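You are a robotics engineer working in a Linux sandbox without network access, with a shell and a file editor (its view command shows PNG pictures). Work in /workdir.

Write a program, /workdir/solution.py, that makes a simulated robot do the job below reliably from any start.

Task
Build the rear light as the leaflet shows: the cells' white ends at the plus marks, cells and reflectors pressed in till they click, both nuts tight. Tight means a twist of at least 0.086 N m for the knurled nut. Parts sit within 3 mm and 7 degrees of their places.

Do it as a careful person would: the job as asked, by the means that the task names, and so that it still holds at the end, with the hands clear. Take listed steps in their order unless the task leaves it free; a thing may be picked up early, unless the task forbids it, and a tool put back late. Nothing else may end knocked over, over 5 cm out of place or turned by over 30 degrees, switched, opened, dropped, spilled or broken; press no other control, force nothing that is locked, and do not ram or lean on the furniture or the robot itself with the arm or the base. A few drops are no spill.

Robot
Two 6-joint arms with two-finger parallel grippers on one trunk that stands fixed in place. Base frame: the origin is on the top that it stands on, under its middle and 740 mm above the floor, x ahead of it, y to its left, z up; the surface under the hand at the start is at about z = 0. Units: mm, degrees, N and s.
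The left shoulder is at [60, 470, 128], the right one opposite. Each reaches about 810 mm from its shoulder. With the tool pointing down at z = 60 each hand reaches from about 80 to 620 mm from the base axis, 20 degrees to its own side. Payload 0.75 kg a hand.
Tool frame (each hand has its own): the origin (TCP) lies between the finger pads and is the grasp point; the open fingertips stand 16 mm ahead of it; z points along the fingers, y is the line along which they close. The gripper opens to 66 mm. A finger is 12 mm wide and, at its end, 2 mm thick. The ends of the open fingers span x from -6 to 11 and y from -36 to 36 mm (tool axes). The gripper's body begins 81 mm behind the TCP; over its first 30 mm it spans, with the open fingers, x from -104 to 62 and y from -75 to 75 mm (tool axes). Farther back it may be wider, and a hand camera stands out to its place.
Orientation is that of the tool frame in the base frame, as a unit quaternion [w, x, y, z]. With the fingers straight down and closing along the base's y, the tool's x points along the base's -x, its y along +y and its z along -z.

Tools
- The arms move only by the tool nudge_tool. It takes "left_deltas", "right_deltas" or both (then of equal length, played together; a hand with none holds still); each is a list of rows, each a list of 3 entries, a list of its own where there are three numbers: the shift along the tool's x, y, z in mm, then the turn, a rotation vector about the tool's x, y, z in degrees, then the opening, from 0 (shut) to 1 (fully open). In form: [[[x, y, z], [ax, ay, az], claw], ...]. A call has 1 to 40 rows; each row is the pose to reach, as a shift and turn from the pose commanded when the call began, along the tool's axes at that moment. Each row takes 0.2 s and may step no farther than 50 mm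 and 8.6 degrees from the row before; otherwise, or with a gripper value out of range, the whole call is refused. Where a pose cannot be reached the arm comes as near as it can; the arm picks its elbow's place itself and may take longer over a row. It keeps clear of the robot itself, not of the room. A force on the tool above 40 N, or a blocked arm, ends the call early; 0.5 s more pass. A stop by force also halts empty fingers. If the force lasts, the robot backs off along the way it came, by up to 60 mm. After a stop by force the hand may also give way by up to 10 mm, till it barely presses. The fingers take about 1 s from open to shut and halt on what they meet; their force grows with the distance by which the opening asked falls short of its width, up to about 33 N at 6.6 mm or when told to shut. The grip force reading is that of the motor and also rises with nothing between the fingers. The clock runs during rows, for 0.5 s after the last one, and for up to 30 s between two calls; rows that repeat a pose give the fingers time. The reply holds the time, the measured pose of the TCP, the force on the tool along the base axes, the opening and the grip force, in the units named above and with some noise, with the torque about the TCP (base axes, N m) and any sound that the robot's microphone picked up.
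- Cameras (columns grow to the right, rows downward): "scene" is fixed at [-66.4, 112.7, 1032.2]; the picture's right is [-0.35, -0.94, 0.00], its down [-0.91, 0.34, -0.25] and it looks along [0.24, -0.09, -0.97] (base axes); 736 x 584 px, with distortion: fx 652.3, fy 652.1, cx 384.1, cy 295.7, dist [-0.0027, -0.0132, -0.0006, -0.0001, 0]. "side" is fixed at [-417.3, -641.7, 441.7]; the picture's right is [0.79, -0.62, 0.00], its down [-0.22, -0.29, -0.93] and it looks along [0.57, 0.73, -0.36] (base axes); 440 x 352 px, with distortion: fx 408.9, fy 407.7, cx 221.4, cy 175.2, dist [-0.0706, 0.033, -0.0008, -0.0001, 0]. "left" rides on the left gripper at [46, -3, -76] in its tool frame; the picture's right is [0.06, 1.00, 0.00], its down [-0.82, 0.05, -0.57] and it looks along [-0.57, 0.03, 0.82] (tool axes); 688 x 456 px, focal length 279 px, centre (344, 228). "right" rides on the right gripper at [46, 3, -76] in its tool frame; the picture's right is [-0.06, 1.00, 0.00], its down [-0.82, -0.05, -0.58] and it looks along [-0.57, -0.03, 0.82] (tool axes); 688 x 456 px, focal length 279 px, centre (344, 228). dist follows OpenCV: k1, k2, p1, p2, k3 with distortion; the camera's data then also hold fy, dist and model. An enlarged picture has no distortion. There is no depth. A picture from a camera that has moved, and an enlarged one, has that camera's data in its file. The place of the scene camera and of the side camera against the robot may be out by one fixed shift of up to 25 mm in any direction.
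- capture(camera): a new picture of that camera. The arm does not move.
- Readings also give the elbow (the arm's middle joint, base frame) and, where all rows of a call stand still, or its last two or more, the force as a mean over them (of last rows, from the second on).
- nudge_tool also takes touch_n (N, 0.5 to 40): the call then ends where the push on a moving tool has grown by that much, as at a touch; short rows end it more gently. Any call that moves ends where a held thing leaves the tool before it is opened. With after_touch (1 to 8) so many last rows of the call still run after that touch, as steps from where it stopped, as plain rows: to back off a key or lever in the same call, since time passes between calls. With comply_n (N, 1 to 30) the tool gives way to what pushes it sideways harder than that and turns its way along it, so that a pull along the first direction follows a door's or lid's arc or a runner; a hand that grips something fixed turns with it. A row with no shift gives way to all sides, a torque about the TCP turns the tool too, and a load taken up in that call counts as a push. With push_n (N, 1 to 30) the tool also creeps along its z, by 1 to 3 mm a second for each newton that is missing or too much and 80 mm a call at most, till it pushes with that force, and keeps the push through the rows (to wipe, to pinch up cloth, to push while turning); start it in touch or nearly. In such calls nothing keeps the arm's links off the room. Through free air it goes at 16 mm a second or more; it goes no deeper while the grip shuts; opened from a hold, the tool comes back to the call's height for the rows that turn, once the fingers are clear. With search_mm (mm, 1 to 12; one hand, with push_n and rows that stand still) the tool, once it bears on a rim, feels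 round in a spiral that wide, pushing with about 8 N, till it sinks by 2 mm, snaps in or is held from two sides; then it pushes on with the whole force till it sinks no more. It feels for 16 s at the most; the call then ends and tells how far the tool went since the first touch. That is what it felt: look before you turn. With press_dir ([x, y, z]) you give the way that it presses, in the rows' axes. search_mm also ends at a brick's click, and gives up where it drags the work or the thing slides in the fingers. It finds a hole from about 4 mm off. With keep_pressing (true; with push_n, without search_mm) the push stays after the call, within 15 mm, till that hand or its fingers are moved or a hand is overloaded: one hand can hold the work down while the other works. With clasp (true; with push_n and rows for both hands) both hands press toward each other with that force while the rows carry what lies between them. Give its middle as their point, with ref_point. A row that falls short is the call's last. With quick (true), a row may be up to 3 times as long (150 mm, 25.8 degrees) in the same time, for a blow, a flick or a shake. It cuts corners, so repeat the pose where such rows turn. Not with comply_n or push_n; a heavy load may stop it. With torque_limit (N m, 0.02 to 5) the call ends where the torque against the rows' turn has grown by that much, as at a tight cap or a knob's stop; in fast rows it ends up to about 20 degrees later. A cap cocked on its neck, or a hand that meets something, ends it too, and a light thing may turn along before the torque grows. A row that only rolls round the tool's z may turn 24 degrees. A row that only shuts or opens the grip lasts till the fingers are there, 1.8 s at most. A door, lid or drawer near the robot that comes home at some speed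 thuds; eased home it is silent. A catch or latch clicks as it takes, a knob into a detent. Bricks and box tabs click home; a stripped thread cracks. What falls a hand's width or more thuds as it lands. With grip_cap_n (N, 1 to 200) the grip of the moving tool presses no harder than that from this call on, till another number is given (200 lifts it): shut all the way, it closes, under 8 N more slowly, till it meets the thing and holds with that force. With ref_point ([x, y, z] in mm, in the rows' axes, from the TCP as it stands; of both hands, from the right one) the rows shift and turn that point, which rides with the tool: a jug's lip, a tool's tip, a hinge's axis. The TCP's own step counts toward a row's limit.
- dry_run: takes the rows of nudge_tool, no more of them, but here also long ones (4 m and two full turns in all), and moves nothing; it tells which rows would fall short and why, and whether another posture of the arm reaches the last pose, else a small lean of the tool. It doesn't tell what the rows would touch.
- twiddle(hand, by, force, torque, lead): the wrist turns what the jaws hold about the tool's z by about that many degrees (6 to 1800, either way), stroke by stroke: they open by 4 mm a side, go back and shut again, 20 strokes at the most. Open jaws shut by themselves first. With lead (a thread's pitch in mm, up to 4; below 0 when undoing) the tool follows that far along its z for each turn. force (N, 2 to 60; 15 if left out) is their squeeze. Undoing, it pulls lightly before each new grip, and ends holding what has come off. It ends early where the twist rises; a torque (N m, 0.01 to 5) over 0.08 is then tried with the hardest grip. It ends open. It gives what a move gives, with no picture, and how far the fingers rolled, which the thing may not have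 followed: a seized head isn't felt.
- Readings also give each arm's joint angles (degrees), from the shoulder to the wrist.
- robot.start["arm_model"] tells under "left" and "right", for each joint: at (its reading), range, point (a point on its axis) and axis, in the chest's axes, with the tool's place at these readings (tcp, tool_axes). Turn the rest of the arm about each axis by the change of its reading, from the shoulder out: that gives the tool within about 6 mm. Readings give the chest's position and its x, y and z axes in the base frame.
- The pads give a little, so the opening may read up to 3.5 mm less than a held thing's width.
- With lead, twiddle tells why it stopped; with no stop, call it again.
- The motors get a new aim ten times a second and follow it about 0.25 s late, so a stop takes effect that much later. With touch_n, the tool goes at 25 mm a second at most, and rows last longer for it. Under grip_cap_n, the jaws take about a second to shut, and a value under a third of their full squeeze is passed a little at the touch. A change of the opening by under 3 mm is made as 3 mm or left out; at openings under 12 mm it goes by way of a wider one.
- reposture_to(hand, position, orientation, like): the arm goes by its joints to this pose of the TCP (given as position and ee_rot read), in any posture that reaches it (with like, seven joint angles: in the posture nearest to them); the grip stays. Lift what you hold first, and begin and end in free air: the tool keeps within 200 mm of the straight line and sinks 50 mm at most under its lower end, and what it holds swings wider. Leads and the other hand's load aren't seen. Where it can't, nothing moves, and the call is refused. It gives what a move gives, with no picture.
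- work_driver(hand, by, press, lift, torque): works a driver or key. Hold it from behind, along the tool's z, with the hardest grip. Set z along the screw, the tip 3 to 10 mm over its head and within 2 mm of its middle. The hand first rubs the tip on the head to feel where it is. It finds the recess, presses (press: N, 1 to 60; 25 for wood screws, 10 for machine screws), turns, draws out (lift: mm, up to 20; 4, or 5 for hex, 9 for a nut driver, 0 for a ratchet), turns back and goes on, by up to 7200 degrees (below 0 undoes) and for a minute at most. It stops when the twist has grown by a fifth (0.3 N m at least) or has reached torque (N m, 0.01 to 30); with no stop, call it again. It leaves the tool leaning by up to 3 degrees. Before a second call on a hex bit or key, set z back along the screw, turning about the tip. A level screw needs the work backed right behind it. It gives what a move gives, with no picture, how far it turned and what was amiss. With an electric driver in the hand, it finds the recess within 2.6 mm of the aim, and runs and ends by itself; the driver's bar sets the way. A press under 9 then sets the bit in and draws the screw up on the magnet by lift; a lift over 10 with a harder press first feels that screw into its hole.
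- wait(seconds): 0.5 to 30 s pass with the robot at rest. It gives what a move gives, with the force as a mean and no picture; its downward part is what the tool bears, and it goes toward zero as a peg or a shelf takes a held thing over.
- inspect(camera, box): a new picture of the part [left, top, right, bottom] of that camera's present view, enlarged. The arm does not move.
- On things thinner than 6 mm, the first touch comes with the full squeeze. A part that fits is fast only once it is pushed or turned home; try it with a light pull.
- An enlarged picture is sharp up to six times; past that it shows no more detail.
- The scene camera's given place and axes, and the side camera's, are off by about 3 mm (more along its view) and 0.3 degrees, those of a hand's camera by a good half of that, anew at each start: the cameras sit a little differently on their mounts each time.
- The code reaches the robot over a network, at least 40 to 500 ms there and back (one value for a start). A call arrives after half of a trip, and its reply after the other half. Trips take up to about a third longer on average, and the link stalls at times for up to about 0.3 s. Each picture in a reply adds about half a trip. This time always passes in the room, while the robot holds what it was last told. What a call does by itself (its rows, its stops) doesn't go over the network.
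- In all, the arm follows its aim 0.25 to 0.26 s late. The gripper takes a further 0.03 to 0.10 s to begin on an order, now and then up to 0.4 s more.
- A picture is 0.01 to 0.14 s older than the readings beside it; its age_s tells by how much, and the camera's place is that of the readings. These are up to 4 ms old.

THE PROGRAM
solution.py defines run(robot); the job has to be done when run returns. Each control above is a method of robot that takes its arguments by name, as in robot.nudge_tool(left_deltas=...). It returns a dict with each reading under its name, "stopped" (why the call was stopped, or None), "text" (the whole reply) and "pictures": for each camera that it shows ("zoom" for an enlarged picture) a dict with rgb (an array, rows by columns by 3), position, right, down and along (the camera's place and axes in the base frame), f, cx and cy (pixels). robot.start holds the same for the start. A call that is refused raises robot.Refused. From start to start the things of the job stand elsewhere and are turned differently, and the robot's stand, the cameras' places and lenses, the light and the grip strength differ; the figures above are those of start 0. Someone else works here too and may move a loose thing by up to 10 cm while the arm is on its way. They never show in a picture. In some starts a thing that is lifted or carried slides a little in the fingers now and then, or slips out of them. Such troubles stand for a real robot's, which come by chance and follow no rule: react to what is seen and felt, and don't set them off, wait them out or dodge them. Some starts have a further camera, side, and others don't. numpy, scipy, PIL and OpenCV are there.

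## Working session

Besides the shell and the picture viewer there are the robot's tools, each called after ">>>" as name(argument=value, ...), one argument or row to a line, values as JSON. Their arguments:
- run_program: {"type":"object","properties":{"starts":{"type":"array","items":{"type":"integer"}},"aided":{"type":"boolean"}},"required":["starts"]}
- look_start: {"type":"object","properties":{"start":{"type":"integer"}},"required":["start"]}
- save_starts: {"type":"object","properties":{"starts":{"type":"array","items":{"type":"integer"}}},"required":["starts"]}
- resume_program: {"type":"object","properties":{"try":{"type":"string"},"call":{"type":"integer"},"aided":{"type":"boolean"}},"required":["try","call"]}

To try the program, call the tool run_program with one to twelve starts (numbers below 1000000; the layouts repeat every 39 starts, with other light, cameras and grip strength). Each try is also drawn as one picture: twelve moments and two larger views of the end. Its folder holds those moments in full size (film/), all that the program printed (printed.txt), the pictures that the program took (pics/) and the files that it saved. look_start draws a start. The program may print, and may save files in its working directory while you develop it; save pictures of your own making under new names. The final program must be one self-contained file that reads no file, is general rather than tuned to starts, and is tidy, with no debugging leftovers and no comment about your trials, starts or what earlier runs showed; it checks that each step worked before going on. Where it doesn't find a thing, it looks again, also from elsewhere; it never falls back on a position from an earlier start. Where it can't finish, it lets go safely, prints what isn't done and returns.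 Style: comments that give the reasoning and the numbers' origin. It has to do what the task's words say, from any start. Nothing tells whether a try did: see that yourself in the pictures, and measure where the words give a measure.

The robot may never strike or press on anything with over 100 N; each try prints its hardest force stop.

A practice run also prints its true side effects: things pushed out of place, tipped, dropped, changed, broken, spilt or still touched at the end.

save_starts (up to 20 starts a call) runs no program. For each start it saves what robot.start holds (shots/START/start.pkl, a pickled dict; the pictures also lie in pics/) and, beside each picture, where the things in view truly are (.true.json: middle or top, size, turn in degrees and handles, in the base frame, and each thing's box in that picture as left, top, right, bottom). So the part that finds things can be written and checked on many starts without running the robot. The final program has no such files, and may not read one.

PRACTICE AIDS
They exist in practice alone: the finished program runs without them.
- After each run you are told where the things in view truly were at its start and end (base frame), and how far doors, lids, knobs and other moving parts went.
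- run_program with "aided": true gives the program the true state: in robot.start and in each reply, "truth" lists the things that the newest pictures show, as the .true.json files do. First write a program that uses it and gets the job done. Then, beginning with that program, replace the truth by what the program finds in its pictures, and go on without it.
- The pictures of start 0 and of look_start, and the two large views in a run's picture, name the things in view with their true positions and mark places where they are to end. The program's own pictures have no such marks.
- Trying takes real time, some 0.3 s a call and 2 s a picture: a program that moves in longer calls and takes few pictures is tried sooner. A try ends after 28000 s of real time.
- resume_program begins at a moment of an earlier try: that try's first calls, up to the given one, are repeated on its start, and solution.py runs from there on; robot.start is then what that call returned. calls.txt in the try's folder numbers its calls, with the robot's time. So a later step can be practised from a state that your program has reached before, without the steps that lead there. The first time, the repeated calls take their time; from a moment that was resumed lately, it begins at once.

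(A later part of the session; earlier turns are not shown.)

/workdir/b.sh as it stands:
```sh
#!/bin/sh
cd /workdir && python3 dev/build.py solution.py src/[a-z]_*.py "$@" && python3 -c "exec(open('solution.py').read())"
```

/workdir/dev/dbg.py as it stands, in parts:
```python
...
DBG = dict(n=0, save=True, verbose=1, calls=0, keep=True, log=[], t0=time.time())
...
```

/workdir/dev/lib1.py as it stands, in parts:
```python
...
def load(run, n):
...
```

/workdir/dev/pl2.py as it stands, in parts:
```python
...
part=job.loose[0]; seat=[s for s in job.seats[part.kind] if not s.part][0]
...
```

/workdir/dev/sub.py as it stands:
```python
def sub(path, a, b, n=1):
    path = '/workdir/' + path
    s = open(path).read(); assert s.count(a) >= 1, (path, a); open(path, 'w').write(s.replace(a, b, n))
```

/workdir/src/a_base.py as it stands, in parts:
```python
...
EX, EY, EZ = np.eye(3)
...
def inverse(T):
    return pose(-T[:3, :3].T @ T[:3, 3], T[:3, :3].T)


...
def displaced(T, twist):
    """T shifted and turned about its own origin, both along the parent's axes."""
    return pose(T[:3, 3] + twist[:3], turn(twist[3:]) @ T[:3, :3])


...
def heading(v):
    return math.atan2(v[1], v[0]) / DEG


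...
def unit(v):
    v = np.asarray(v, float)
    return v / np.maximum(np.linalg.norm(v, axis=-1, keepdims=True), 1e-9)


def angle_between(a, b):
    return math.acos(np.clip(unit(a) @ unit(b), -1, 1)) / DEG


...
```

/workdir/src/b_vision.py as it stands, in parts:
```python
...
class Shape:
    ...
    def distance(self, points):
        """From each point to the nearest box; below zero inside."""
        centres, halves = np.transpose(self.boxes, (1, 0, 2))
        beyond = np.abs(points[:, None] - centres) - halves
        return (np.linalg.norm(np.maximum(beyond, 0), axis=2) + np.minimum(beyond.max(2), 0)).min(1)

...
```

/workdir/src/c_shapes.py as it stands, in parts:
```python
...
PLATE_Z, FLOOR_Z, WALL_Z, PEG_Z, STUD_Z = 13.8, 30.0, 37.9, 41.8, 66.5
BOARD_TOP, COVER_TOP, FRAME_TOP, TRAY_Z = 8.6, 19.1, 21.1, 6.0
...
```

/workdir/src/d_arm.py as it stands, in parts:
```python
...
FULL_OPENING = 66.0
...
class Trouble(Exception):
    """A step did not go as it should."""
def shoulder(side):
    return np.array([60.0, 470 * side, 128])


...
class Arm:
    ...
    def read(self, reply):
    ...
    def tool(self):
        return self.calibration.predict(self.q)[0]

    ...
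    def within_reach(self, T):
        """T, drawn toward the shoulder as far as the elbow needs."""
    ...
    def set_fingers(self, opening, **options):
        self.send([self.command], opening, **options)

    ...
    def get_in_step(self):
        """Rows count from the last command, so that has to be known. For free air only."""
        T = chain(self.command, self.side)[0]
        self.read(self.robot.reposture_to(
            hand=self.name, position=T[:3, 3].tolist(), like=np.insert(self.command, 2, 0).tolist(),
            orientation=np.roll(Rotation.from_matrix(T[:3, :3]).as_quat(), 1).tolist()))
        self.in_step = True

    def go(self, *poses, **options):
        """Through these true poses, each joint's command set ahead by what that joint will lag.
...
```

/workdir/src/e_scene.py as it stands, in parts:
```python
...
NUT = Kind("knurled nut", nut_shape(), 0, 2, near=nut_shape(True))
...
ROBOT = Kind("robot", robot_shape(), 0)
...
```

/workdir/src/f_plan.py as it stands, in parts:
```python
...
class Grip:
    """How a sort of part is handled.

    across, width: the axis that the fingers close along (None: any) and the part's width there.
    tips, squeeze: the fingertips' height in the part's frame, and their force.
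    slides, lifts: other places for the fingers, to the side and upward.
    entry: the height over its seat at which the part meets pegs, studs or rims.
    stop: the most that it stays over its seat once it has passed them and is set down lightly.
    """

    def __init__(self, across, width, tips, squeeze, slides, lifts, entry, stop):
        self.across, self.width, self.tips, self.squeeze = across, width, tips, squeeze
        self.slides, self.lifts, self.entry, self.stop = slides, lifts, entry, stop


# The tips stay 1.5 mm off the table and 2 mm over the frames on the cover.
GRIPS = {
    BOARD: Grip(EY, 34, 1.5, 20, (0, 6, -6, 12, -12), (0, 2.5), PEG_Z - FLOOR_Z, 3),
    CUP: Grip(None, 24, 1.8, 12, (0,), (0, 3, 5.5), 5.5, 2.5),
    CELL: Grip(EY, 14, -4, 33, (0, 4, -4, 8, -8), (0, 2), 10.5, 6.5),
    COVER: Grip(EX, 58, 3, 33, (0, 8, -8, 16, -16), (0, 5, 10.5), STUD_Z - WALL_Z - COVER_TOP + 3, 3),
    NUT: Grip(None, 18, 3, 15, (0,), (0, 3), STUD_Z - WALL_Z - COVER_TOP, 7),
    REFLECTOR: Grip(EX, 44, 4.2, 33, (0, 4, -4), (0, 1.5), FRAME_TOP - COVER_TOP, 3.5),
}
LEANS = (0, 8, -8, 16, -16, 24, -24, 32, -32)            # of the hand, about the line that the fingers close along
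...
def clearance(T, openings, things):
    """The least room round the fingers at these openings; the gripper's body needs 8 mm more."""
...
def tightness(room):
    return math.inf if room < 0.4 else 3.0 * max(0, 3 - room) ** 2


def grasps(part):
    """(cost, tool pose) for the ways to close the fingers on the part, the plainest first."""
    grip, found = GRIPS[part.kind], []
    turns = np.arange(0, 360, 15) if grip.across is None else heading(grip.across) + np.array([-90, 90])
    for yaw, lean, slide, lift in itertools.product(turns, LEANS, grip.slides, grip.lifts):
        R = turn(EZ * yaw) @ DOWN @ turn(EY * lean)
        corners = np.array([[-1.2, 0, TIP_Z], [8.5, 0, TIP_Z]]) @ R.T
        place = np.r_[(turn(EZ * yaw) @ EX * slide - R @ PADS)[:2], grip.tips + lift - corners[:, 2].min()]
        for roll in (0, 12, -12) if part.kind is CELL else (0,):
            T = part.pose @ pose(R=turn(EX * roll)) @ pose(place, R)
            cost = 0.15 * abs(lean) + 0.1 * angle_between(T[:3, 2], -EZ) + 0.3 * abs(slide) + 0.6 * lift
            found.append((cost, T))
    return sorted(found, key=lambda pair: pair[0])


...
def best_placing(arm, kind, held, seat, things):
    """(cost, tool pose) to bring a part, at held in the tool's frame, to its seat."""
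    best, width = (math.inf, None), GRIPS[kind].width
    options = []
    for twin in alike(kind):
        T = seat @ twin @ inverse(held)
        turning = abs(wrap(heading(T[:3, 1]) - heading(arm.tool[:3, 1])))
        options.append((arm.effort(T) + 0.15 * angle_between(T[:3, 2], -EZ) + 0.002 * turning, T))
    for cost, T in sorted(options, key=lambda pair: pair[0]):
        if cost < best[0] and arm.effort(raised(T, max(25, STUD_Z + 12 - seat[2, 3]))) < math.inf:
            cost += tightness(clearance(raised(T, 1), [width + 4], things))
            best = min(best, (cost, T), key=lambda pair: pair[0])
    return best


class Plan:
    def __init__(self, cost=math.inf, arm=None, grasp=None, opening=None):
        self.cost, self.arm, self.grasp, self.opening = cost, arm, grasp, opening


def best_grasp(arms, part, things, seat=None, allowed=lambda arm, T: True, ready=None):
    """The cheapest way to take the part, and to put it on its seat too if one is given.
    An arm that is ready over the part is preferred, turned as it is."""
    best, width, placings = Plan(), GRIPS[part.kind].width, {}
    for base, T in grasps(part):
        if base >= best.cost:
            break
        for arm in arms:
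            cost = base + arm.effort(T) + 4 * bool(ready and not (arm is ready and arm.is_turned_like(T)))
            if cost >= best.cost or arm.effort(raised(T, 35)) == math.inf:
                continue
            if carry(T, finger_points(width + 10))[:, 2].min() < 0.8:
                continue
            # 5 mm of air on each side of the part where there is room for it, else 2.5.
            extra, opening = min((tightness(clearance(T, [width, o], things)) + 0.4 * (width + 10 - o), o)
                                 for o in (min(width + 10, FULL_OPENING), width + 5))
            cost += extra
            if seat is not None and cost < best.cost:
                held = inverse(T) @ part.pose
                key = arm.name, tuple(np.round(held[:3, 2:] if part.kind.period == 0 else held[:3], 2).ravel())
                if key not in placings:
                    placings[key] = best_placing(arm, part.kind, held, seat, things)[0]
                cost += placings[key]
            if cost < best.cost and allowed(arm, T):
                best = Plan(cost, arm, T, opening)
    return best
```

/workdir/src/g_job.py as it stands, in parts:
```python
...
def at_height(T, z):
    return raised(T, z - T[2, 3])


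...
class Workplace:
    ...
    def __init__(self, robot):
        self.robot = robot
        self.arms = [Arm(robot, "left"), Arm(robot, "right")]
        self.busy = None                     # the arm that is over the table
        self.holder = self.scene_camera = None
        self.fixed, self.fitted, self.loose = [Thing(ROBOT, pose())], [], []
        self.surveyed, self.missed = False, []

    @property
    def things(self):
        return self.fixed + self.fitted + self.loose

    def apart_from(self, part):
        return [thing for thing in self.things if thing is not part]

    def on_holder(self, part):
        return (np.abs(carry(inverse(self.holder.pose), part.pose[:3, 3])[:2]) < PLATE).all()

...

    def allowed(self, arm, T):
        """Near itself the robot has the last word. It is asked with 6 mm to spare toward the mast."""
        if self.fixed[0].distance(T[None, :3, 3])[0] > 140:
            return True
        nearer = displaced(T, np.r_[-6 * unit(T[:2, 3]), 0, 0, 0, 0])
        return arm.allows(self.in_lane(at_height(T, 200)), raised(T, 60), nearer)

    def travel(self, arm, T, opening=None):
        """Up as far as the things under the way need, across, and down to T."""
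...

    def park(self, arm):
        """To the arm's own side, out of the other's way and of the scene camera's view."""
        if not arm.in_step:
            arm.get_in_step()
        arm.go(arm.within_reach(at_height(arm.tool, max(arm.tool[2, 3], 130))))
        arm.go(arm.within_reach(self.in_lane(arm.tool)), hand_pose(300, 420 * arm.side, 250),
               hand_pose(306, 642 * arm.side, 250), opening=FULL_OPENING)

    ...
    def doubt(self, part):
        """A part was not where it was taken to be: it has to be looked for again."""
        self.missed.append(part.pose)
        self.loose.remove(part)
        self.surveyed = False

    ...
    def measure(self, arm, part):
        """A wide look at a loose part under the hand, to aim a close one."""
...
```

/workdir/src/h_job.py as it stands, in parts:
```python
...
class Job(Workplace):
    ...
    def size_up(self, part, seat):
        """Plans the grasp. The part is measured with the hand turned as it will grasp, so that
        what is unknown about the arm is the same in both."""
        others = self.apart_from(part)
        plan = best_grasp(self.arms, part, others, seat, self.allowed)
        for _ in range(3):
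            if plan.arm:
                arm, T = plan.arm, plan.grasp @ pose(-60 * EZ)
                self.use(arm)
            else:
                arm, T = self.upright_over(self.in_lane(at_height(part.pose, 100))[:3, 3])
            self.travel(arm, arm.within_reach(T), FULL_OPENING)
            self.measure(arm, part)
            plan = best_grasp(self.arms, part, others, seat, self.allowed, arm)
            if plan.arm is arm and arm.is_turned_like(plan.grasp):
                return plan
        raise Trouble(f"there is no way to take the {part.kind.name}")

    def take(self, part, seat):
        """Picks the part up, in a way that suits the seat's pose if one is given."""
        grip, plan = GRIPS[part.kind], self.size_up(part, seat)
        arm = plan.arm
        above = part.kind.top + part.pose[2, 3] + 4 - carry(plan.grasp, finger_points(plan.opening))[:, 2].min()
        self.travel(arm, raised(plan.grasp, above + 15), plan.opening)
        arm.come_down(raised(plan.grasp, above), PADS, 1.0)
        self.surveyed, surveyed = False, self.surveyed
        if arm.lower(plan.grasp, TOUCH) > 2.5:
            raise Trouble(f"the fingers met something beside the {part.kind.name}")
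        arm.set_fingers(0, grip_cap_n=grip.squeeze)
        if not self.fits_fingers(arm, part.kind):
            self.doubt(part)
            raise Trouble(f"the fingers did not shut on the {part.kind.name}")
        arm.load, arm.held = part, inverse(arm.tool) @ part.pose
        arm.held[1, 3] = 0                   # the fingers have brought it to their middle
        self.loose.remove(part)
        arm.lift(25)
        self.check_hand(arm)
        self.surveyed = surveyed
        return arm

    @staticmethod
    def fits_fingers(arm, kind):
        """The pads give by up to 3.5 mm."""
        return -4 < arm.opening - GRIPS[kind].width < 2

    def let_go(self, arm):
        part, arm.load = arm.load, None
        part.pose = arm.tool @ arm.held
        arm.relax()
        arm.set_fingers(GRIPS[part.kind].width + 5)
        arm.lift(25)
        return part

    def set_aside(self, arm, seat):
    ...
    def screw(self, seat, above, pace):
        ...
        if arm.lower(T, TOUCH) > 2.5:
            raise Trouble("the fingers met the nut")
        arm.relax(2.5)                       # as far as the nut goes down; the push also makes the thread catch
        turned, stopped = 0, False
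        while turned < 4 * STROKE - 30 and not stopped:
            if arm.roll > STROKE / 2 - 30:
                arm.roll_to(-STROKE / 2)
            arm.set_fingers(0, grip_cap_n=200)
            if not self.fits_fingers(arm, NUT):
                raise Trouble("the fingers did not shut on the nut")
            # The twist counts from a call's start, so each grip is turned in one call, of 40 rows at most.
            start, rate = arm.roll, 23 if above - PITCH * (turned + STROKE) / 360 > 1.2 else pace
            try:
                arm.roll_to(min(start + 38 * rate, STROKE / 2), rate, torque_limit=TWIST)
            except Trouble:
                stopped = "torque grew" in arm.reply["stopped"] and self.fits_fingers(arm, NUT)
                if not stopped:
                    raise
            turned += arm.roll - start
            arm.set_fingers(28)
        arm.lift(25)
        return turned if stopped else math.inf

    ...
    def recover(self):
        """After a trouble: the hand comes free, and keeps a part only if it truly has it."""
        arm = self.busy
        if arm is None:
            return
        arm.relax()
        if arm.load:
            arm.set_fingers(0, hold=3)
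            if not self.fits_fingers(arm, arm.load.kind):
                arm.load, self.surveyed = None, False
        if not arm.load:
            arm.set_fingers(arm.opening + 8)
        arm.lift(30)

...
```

```bash
cd /workdir; cp -r src src_old9; cat dev/sub.py; cat dev/pl2.py; python3 - <<'EOF'
exec(open('dev/sub.py').read())
sub('src/f_plan.py', '''    stop: the most that it stays over its seat once it has passed them and is set down lightly.
    """

    def __init__(self, across, width, tips, squeeze, slides, lifts, entry, stop):
        self.across, self.width, self.tips, self.squeeze = across, width, tips, squeeze
        self.slides, self.lifts, self.entry, self.stop = slides, lifts, entry, stop
''', '''    stop: the most that it stays over its seat once it has passed them and is set down lightly.
    crosswise: its width the other way, if it can be taken so too, to bring it out of a corner.
    """

    def __init__(self, across, width, tips, squeeze, slides, lifts, entry, stop, crosswise=None):
        self.across, self.width, self.tips, self.squeeze = across, width, tips, squeeze
        self.slides, self.lifts, self.entry, self.stop, self.crosswise = slides, lifts, entry, stop, crosswise

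    def width_in(self, held):
        """The width between the fingers of a part that is at held in the tool's frame."""
        return self.crosswise if self.crosswise and abs(held[1, :3] @ self.across) < 0.7 else self.width
''')
sub('src/f_plan.py', "(0, 2.5), PEG_Z - FLOOR_Z, 3),", "(0, 2.5), PEG_Z - FLOOR_Z, 3, crosswise=46),")
sub('src/f_plan.py', "FRAME_TOP - COVER_TOP, 3.5),", "FRAME_TOP - COVER_TOP, 3.5, crosswise=29),")
sub('src/f_plan.py', '''    turns = np.arange(0, 360, 15) if grip.across is None else heading(grip.across) + np.array([-90, 90])
    for yaw, lean, slide, lift in itertools.product(turns, LEANS, grip.slides, grip.lifts):
''', '''    if grip.across is None:
        turns = [(yaw, 0) for yaw in range(0, 360, 15)]
    else:
        turns = [(heading(grip.across) + yaw, 20 * (yaw in (0, 180))) for yaw in (-90, 90, 0, 180)]
    for (yaw, cost), lean, slide, lift in itertools.product(turns, LEANS, grip.slides, grip.lifts):
        if cost and not grip.crosswise:
            break
        cost += 0.15 * abs(lean) + 0.3 * abs(slide) + 0.6 * lift
''')
sub('src/f_plan.py', '''            cost = 0.15 * abs(lean) + 0.1 * angle_between(T[:3, 2], -EZ) + 0.3 * abs(slide) + 0.6 * lift
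            found.append((cost, T))
''', '''            found.append((cost + 0.1 * angle_between(T[:3, 2], -EZ), T))
''')
sub('src/f_plan.py', "    best, width = (math.inf, None), GRIPS[kind].width\n", "    best, width = (math.inf, None), GRIPS[kind].width_in(held)\n")
sub('src/f_plan.py', '''    def __init__(self, cost=math.inf, arm=None, grasp=None, opening=None):''', '''    def __init__(self, cost=math.inf, arm=None, grasp=None, opening=FULL_OPENING):''')
sub('src/f_plan.py', '''def best_grasp(arms, part, things, seat=None, allowed=lambda arm, T: True, ready=None):''', '''def near_robot(T):
    return ROBOT.shape.distance(T[None, :3, 3])[0] < 140


def best_grasp(arms, part, things, seat=None, allowed=lambda arm, T, opening: True, ready=None):''')
sub('src/f_plan.py', '''    best, width, placings = Plan(), GRIPS[part.kind].width, {}
    for base, T in grasps(part):
        if base >= best.cost:
            break
''', '''    best, placings = Plan(), {}
    for base, T in grasps(part):
        if base >= best.cost:
            break
        held = inverse(T) @ part.pose
        width = GRIPS[part.kind].width_in(held)
        # 5 mm of air on each side of the part where there is room for it, else 2.5.
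        openings = [width + 5] if near_robot(T) else [width + 5, min(width + 10, FULL_OPENING)]
''')
sub('src/f_plan.py', '''            # 5 mm of air on each side of the part where there is room for it, else 2.5.
            extra, opening = min((tightness(clearance(T, [width, o], things)) + 0.4 * (width + 10 - o), o)
                                 for o in (min(width + 10, FULL_OPENING), width + 5))
''', '''            extra, opening = min((tightness(clearance(T, [width, o], things)) + 0.4 * (width + 10 - o), o)
                                 for o in openings)
''')
sub('src/f_plan.py', '''                held = inverse(T) @ part.pose
                key =''', '''                key =''')
sub('src/f_plan.py', "allowed(arm, T):\n", "allowed(arm, T, opening):\n")
sub('src/g_job.py', '''    def allowed(self, arm, T):
        """Near itself the robot has the last word. It is asked with 6 mm to spare toward the mast."""
        if self.fixed[0].distance(T[None, :3, 3])[0] > 140:
            return True
        nearer = displaced(T, np.r_[-6 * unit(T[:2, 3]), 0, 0, 0, 0])
''', '''    def allowed(self, arm, T, opening):
        """Near itself the robot has the last word. It is asked with 6 mm to spare toward the mast or
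        the arm's foot, and it judges by how far the fingers are open at the time."""
        if not near_robot(T):
            return True
        if abs(arm.claw * FULL_OPENING - opening) > 1:
            arm.set_fingers(opening)
        toward = min((-T[:2, 3], shoulder(arm.side)[:2] - T[:2, 3]), key=norm)
        nearer = displaced(T, np.r_[6 * unit(toward), 0, 0, 0, 0])
''')
sub('src/h_job.py', '''            self.travel(arm, arm.within_reach(T), FULL_OPENING)
            self.measure(arm, part)''', '''            self.travel(arm, arm.within_reach(T), plan.opening)
            self.measure(arm, part)''')
sub('src/h_job.py', '''        if not self.fits_fingers(arm, part.kind):
            self.doubt(part)
            raise Trouble(f"the fingers did not shut on the {part.kind.name}")
        arm.load, arm.held = part, inverse(arm.tool) @ part.pose
        arm.held[1, 3] = 0                   # the fingers have brought it to their middle
''', '''        held = inverse(arm.tool) @ part.pose
        if not arm.grips(grip.width_in(held)):
            self.doubt(part)
            raise Trouble(f"the fingers did not shut on the {part.kind.name}")
        held[1, 3] = 0                       # the fingers have brought it to their middle
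        arm.load, arm.held = part, held
''')
sub('src/h_job.py', '''    @staticmethod
    def fits_fingers(arm, kind):
        """The pads give by up to 3.5 mm."""
        return -4 < arm.opening - GRIPS[kind].width < 2

''', '')
sub('src/h_job.py', "arm.set_fingers(GRIPS[part.kind].width + 5)", "arm.set_fingers(GRIPS[part.kind].width_in(arm.held) + 5)")
sub('src/h_job.py', "            if not self.fits_fingers(arm, NUT):", "            if not arm.grips(GRIPS[NUT].width):")
sub('src/h_job.py', "and self.fits_fingers(arm, NUT)", "and arm.grips(GRIPS[NUT].width)")
sub('src/h_job.py', "if not self.fits_fingers(arm, arm.load.kind):", "if not arm.grips(GRIPS[arm.load.kind].width_in(arm.held)):")
sub('src/d_arm.py', '''    @property
    def roll(self):''', '''    def grips(self, width):
        """Whether the shut fingers have something of this width between them. The pads give by up to 3.5 mm."""
        return -4 < self.opening - width < 2

    @property
    def roll(self):''')
EOF
grep -n fits_fingers src/*; cat > dev/res.py <<'EOF'
DBG["resume"] = "/workdir/runs/040_start64/state0922.pkl"
DBG["verbose"] = 2
EOF
./b.sh dev/dbg.py dev/res.py
```

```text
def sub(path, a, b, n=1):
    path = '/workdir/' + path
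    s = open(path).read(); assert s.count(a) >= 1, (path, a); open(path, 'w').write(s.replace(a, b, n))
import glob,sys,pickle
src=''.join(open(f).read() for f in sorted(glob.glob('/workdir/src/[a-h]_*.py')))
exec(src); exec(open('/workdir/dev/dbg.py').read())
class R:
    start=pickle.load(open('/workdir/shots/0/start.pkl','rb')); Refused=KeyError
    def capture(self,camera): return self.start
job=Job(R()); restore(job,sys.argv[1])
part=job.loose[0]; seat=[s for s in job.seats[part.kind] if not s.part][0]
print(part.kind.name,part.pose[:3,3],heading(part.pose[:3,0]))
for base,T in grasps(part)[:400]:
    for arm in job.arms:
        e=arm.effort(T)
        if e<math.inf and abs(T[2,3]-grasps(part)[0][1][2,3])<1.2 or 0:
            pass
seen=set()
for base,T in grasps(part):
    key=tuple(np.round(T[:3,:3].ravel(),2))
    if key in seen: continue
    seen.add(key)
    for arm in job.arms:
        print(arm.name,'base %.1f'%base,'x',T[:3,0],'z',T[:3,2],'effort %.1f %.1f'%(arm.effort(T),arm.effort(raised(T,35))),'clear %.1f'%clearance(T,[44,54],job.apart_from(part)),'q',arm.calibration.joints(T).round(),'placing %.1f'%best_placing(arm,part.kind,inverse(T)@part.pose,seat.pose,job.apart_from(part))[0])
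```

>>> resume_program(
  try="040_start64",
  call=922,
  aided=true,
)

```text
start 64: the program ran to its end; ended at 1776 s after 432 calls; force stops 0; side effects: none; picture: runs/044_start64/film.png
truly, at the start (base frame, mm): diode board middle [327.0, 299.0, 7.0], turned 78.0 degrees; mirror cup middle [96.0, 195.0, 5.0], turned 136.0 degrees; light cover middle [351.0, -148.0, 11.0], turned 53.0 degrees; battery cell middle [432.0, 236.0, 7.0], turned -174.0 degrees; prism reflector middle [115.0, -223.0, 5.0], turned -119.0 degrees; knurled nut middle [170.0, -67.0, 6.0], turned -75.0 degrees; battery cell middle [244.0, 162.0, 7.0], turned -53.0 degrees; prism reflector middle [158.0, -342.0, 5.0], turned -19.0 degrees; knurled nut middle [275.0, -309.0, 6.0], turned 8.0 degrees; rear light leaflet middle [572.0, -95.0, 133.0], turned -80.0 degrees
truly, at the end (base frame, mm): light cover middle [260.0, -41.0, 49.0], turned 90.0 degrees; prism reflector middle [260.0, -73.0, 62.0], turned -90.0 degrees; knurled nut middle [260.0, -101.0, 63.0], turned -75.0 degrees; prism reflector middle [260.0, -8.0, 62.0], turned -90.0 degrees; knurled nut middle [260.0, 21.0, 63.0], turned 13.0 degrees; scrap tray middle [215.0, 850.0, 15.0], turned -90.0 degrees; rusty sprocket middle [350.0, 870.0, 6.0], turned -80.0 degrees; new sprocket middle [240.0, 1010.0, 6.0], turned -65.0 degrees; carrier clip box middle [660.0, 450.0, 55.0], turned -88.0 degrees
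]
   held right [ 1.63  0.02 23.39] lean 23 open 26.8
== put_in right reflector[266.  -6.] | call 1276 t 1636.8 real 139
   [98] check_hand reflector share 0.93 n 57 strain 0.8 moved [ 0.22 -0.33  0.4  -0.08 -0.31  0.1 ]
   [99] sight_holder holder share 1.00 n 81 strain 0.4 moved [ 0.02  0.15  0.09 -0.03 -0.02  0.02]
   come_down True calls 25 miss [ 0.55 -0.25  0.45]
   [100] check_hand reflector share 0.80 n 49 strain 1.2 moved [-0.33  0.31  0.7  -1.03  0.21 -0.7 ]
   [101] check_cover cover share 0.94 n 81 strain 0.9 moved [-0.26  0.04  0.41 -0.03 -0.01  0.05]
   come_down True calls 18 miss [0.2  0.89 0.13]
   [102] check_hand reflector share 0.93 n 56 strain 1.3 moved [ 0.41  0.01 -0.9   0.19 -0.05  0.66]
   [103] check_cover cover share 0.96 n 77 strain 0.4 moved [ 0.14 -0.19 -0.06 -0.01 -0.02  0.06]
      lower d 6.0 push 0: part [ 0.14 32.74 58.81] tilt [ 0.71 -0.23] yaw -0.4 F [1.8 1.1 8. ] open 26.8
      lower d 3.6 push 0: part [-0.14 32.59 57.94] tilt [ 0.92 -0.34] yaw -0.4 F [5.9 6.2 9. ] open 26.8
      lower d 0.0 push 3: part [-0.27 32.52 57.53] tilt [ 0.75 -0.24] yaw -0.3 F [ 2.4  4.2 10.8] open 26.8
      lower d 0.0 push 6: part [ 0.03 31.91 56.65] tilt [-0.29  0.53] yaw -0.1 F [-1.7  0.  13.8] open 26.8
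== make_fast reflector[266.  -6.] | call 1335 t 1735.5 real 233
== inspect_seat reflector[266.  -6.] | call 1335 t 1735.5 real 233
   [104] sight_holder holder share 1.00 n 98 strain 0.6 moved [ 0.06 -0.07 -0.17  0.02 -0.01  0.04]
   [105] check_place reflector share 0.91 n 73 strain 0.7 moved [-0.    0.19 -0.67 -0.18  0.42  0.24]
   seat [ 0.22 32.51 57.15  0.36 -0.33 -0.35] offset [0.06 0.5  0.5 ] ([260.0, -8.0, 63.0], -90.0, 0)
== press_home reflector[266.  -6.] | call 1339 t 1738.6 real 237
   come_down True calls 3 miss [0.77 0.8  0.19]
      lower d 6.0 push 0: tips [ 0.74 35.89 67.94] tilt [ 0.09 -0.06] yaw 66.1 F [ 2.   3.6 10.2] open 0.0
      lower d 6.0 push 0: tips [ 0.86 35.95 67.82] tilt [ 0.02 -0.22] yaw 66.0 F [ 2.1  5.2 16.2] open 0.0
      lower d 0.0 push 3: tips [ 0.77 35.96 67.92] tilt [ 0.02 -0.22] yaw 66.0 F [-0.1 -1.   9.6] open 0.0
      lower d 0.0 push 6: tips [ 0.75 35.82 67.84] tilt [ 0.01 -0.23] yaw 66.2 F [-2.4 -6.1 10.1] open 0.0
      lower d 0.0 push 9: tips [ 0.65 35.71 67.73] tilt [ 0.06 -0.14] yaw 66.2 F [-3.4 -8.1 12.6] open 0.0
   t 1760.6 call 1350 REPLY heard: snap
      lower d 0.0 push 12: tips [ 0.69 35.33 66.85] tilt [-0.05 -0.16] yaw 66.2 F [ 3.9  7.4 21.4] open 0.0
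END calls 1354 real 266
```

```bash
cd /workdir; cat runs/044_start64/printed.txt | cut -c1-130 | uniq -c -w 20 | cut -c1-170
```

```text
      1 == step  | call 924 t 1448.0 real 3
    108    dry right hand would fall short: row 5 (row 5: the arm would meet the robot's body; short by 41.0 mm and 0.0 degrees; no clear 
      1 == take reflector[ 163. -341.] | call 1037 t 1503.2 real 43
    108    dry right hand would fall short: row 5 (row 5: the arm would meet the robot's body; short by 42.0 mm and 0.0 degrees; no clear 
      1    [95] measure reflector share 0.85 n 68 strain 0.4 moved [-0.38 -0.47  0.23 -0.06  0.02 -0.19]
      1    [96] measure reflector share 0.99 n 67 strain 0.6 moved [0.28 0.15 0.59 0.03 0.03 0.  ]
    108    dry right hand would fall short: row 6 (row 6: the arm would meet the robot's body; short by 42.0 mm and 0.0 degrees; no clear 
      1    come_down True calls 2 miss [0.13 0.2  0.16]
      1       lower d 6.0 push 0: tips [-101.35 -299.24    8.43] tilt [ 7.57 22.23] yaw 71.1 F [-0.7  0.   4.2] open 34.4
      1       lower d 2.2 push 0: tips [-100.8  -298.21    6.52] tilt [ 7.52 22.11] yaw 71.2 F [-0.4  1.6  6. ] open 34.4
      1    [97] check_hand reflector share 0.95 n 58 strain 0.4 moved [ 0.02  0.16 -0.18 -1.21  0.12  0.18]
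      1    held right [ 1.63  0.02 23.39] lean 23 open 26.8
      1 == put_in right reflector[266.  -6.] | call 1276 t 1636.8 real 139
      1    [98] check_hand reflector share 0.93 n 57 strain 0.8 moved [ 0.22 -0.33  0.4  -0.08 -0.31  0.1 ]
      1    [99] sight_holder holder share 1.00 n 81 strain 0.4 moved [ 0.02  0.15  0.09 -0.03 -0.02  0.02]
      1    come_down True calls 25 miss [ 0.55 -0.25  0.45]
      1    [100] check_hand reflector share 0.80 n 49 strain 1.2 moved [-0.33  0.31  0.7  -1.03  0.21 -0.7 ]
      1    [101] check_cover cover share 0.94 n 81 strain 0.9 moved [-0.26  0.04  0.41 -0.03 -0.01  0.05]
      1    come_down True calls 18 miss [0.2  0.89 0.13]
      1    [102] check_hand reflector share 0.93 n 56 strain 1.3 moved [ 0.41  0.01 -0.9   0.19 -0.05  0.66]
      1    [103] check_cover cover share 0.96 n 77 strain 0.4 moved [ 0.14 -0.19 -0.06 -0.01 -0.02  0.06]
      1       lower d 6.0 push 0: part [ 0.14 32.74 58.81] tilt [ 0.71 -0.23] yaw -0.4 F [1.8 1.1 8. ] open 26.8
      1       lower d 3.6 push 0: part [-0.14 32.59 57.94] tilt [ 0.92 -0.34] yaw -0.4 F [5.9 6.2 9. ] open 26.8
      2       lower d 0.0 push 3: part [-0.27 32.52 57.53] tilt [ 0.75 -0.24] yaw -0.3 F [ 2.4  4.2 10.8] open 26.8
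      1 == make_fast reflector[266.  -6.] | call 1335 t 1735.5 real 233
      1 == inspect_seat reflector[266.  -6.] | call 1335 t 1735.5 real 233
      1    [104] sight_holder holder share 1.00 n 98 strain 0.6 moved [ 0.06 -0.07 -0.17  0.02 -0.01  0.04]
      1    [105] check_place reflector share 0.91 n 73 strain 0.7 moved [-0.    0.19 -0.67 -0.18  0.42  0.24]
      1    seat [ 0.22 32.51 57.15  0.36 -0.33 -0.35] offset [0.06 0.5  0.5 ] ([260.0, -8.0, 63.0], -90.0, 0)
      1 == press_home reflector[266.  -6.] | call 1339 t 1738.6 real 237
      1    come_down True calls 3 miss [0.77 0.8  0.19]
      2       lower d 6.0 push 0: tips [ 0.74 35.89 67.94] tilt [ 0.09 -0.06] yaw 66.1 F [ 2.   3.6 10.2] open 0.0
      3       lower d 0.0 push 3: tips [ 0.77 35.96 67.92] tilt [ 0.02 -0.22] yaw 66.0 F [-0.1 -1.   9.6] open 0.0
      1    t 1760.6 call 1350 REPLY heard: snap
      1       lower d 0.0 push 12: tips [ 0.69 35.33 66.85] tilt [-0.05 -0.16] yaw 66.2 F [ 3.9  7.4 21.4] open 0.0
      1 END calls 1354 real 266
```

```bash
cd /workdir; sed -n 1,30p src/c_shapes.py; python3 - <<'EOF'
exec(open('dev/sub.py').read())
sub('src/g_job.py', '''            arm.set_fingers(opening)
        toward''', '''            self.rise(arm)
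            arm.set_fingers(opening)
        toward''')
sub('src/g_job.py', '''    def park(self, arm):
        """To the arm's own side, out of the other's way and of the scene camera's view."""
        if not arm.in_step:
            arm.get_in_step()
        arm.go(arm.within_reach(at_height(arm.tool, max(arm.tool[2, 3], 130))))
''', '''    def rise(self, arm):
        """Up to where nothing is in the fingers' way."""
        if not arm.in_step:
            arm.get_in_step()
        arm.go(arm.within_reach(at_height(arm.tool, max(arm.tool[2, 3], 130))))

    def park(self, arm):
        """To the arm's own side, out of the other's way and of the scene camera's view."""
        self.rise(arm)
''')
EOF
./b.sh dev/dbg.py
```

```text
# ----------------------------------------------------------------------------------------
# The things. All sizes were measured in enlarged camera pictures. The holder's frame stands on
# the table under the middle of the housing, x toward the plus marks and y along its length.
# A part's frame lies in the middle of its underside, a cell's in the middle of its axis.
# ----------------------------------------------------------------------------------------
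PLATE_Z, FLOOR_Z, WALL_Z, PEG_Z, STUD_Z = 13.8, 30.0, 37.9, 41.8, 66.5
BOARD_TOP, COVER_TOP, FRAME_TOP, TRAY_Z = 8.6, 19.1, 21.1, 6.0
CELL_Y, STUD_Y, FRAME_Y = 38.0, 61.0, 33.0
PLATE = (55, 105)                            # half the width and the length of the holder's plate
TIP_Z = 16.2                                 # the fingertips, ahead of the TCP


def hexagon(x, y, size):
    t = np.arange(6) * 60 * DEG
    return np.c_[x + size * np.cos(t), y + size * np.sin(t)]


def holder_shape():
    shape = Shape()
    shape.border(rectangle(0, 0, *PLATE), PLATE_Z, OUTLINE, BLUE, 1.2, count=30)
    shape.border(rectangle(0, 0, 29, 72), WALL_Z, OUTLINE, DARK, 0.5, count=24)
    shape.solid((0, 0), *PLATE, 0, 12.5)
    shape.solid((0, 0), 29, 72, PLATE_Z, 28)
    a, w = 3.3, 1.14
    plus = np.array([(a, -w), (a, w), (w, w), (w, a), (-w, a), (-w, w), (-a, w), (-a, -w), (-w, -w),
                     (-w, -a), (w, -a), (w, -w)])
    for s in (1, -1):
        for t in (1, -1):                    # bolts, cell clips and contact tabs
            shape.border(hexagon(44 * t, 94 * s, 5.75), 18, OUTLINE, LIGHT, 0.3, count=3)
```

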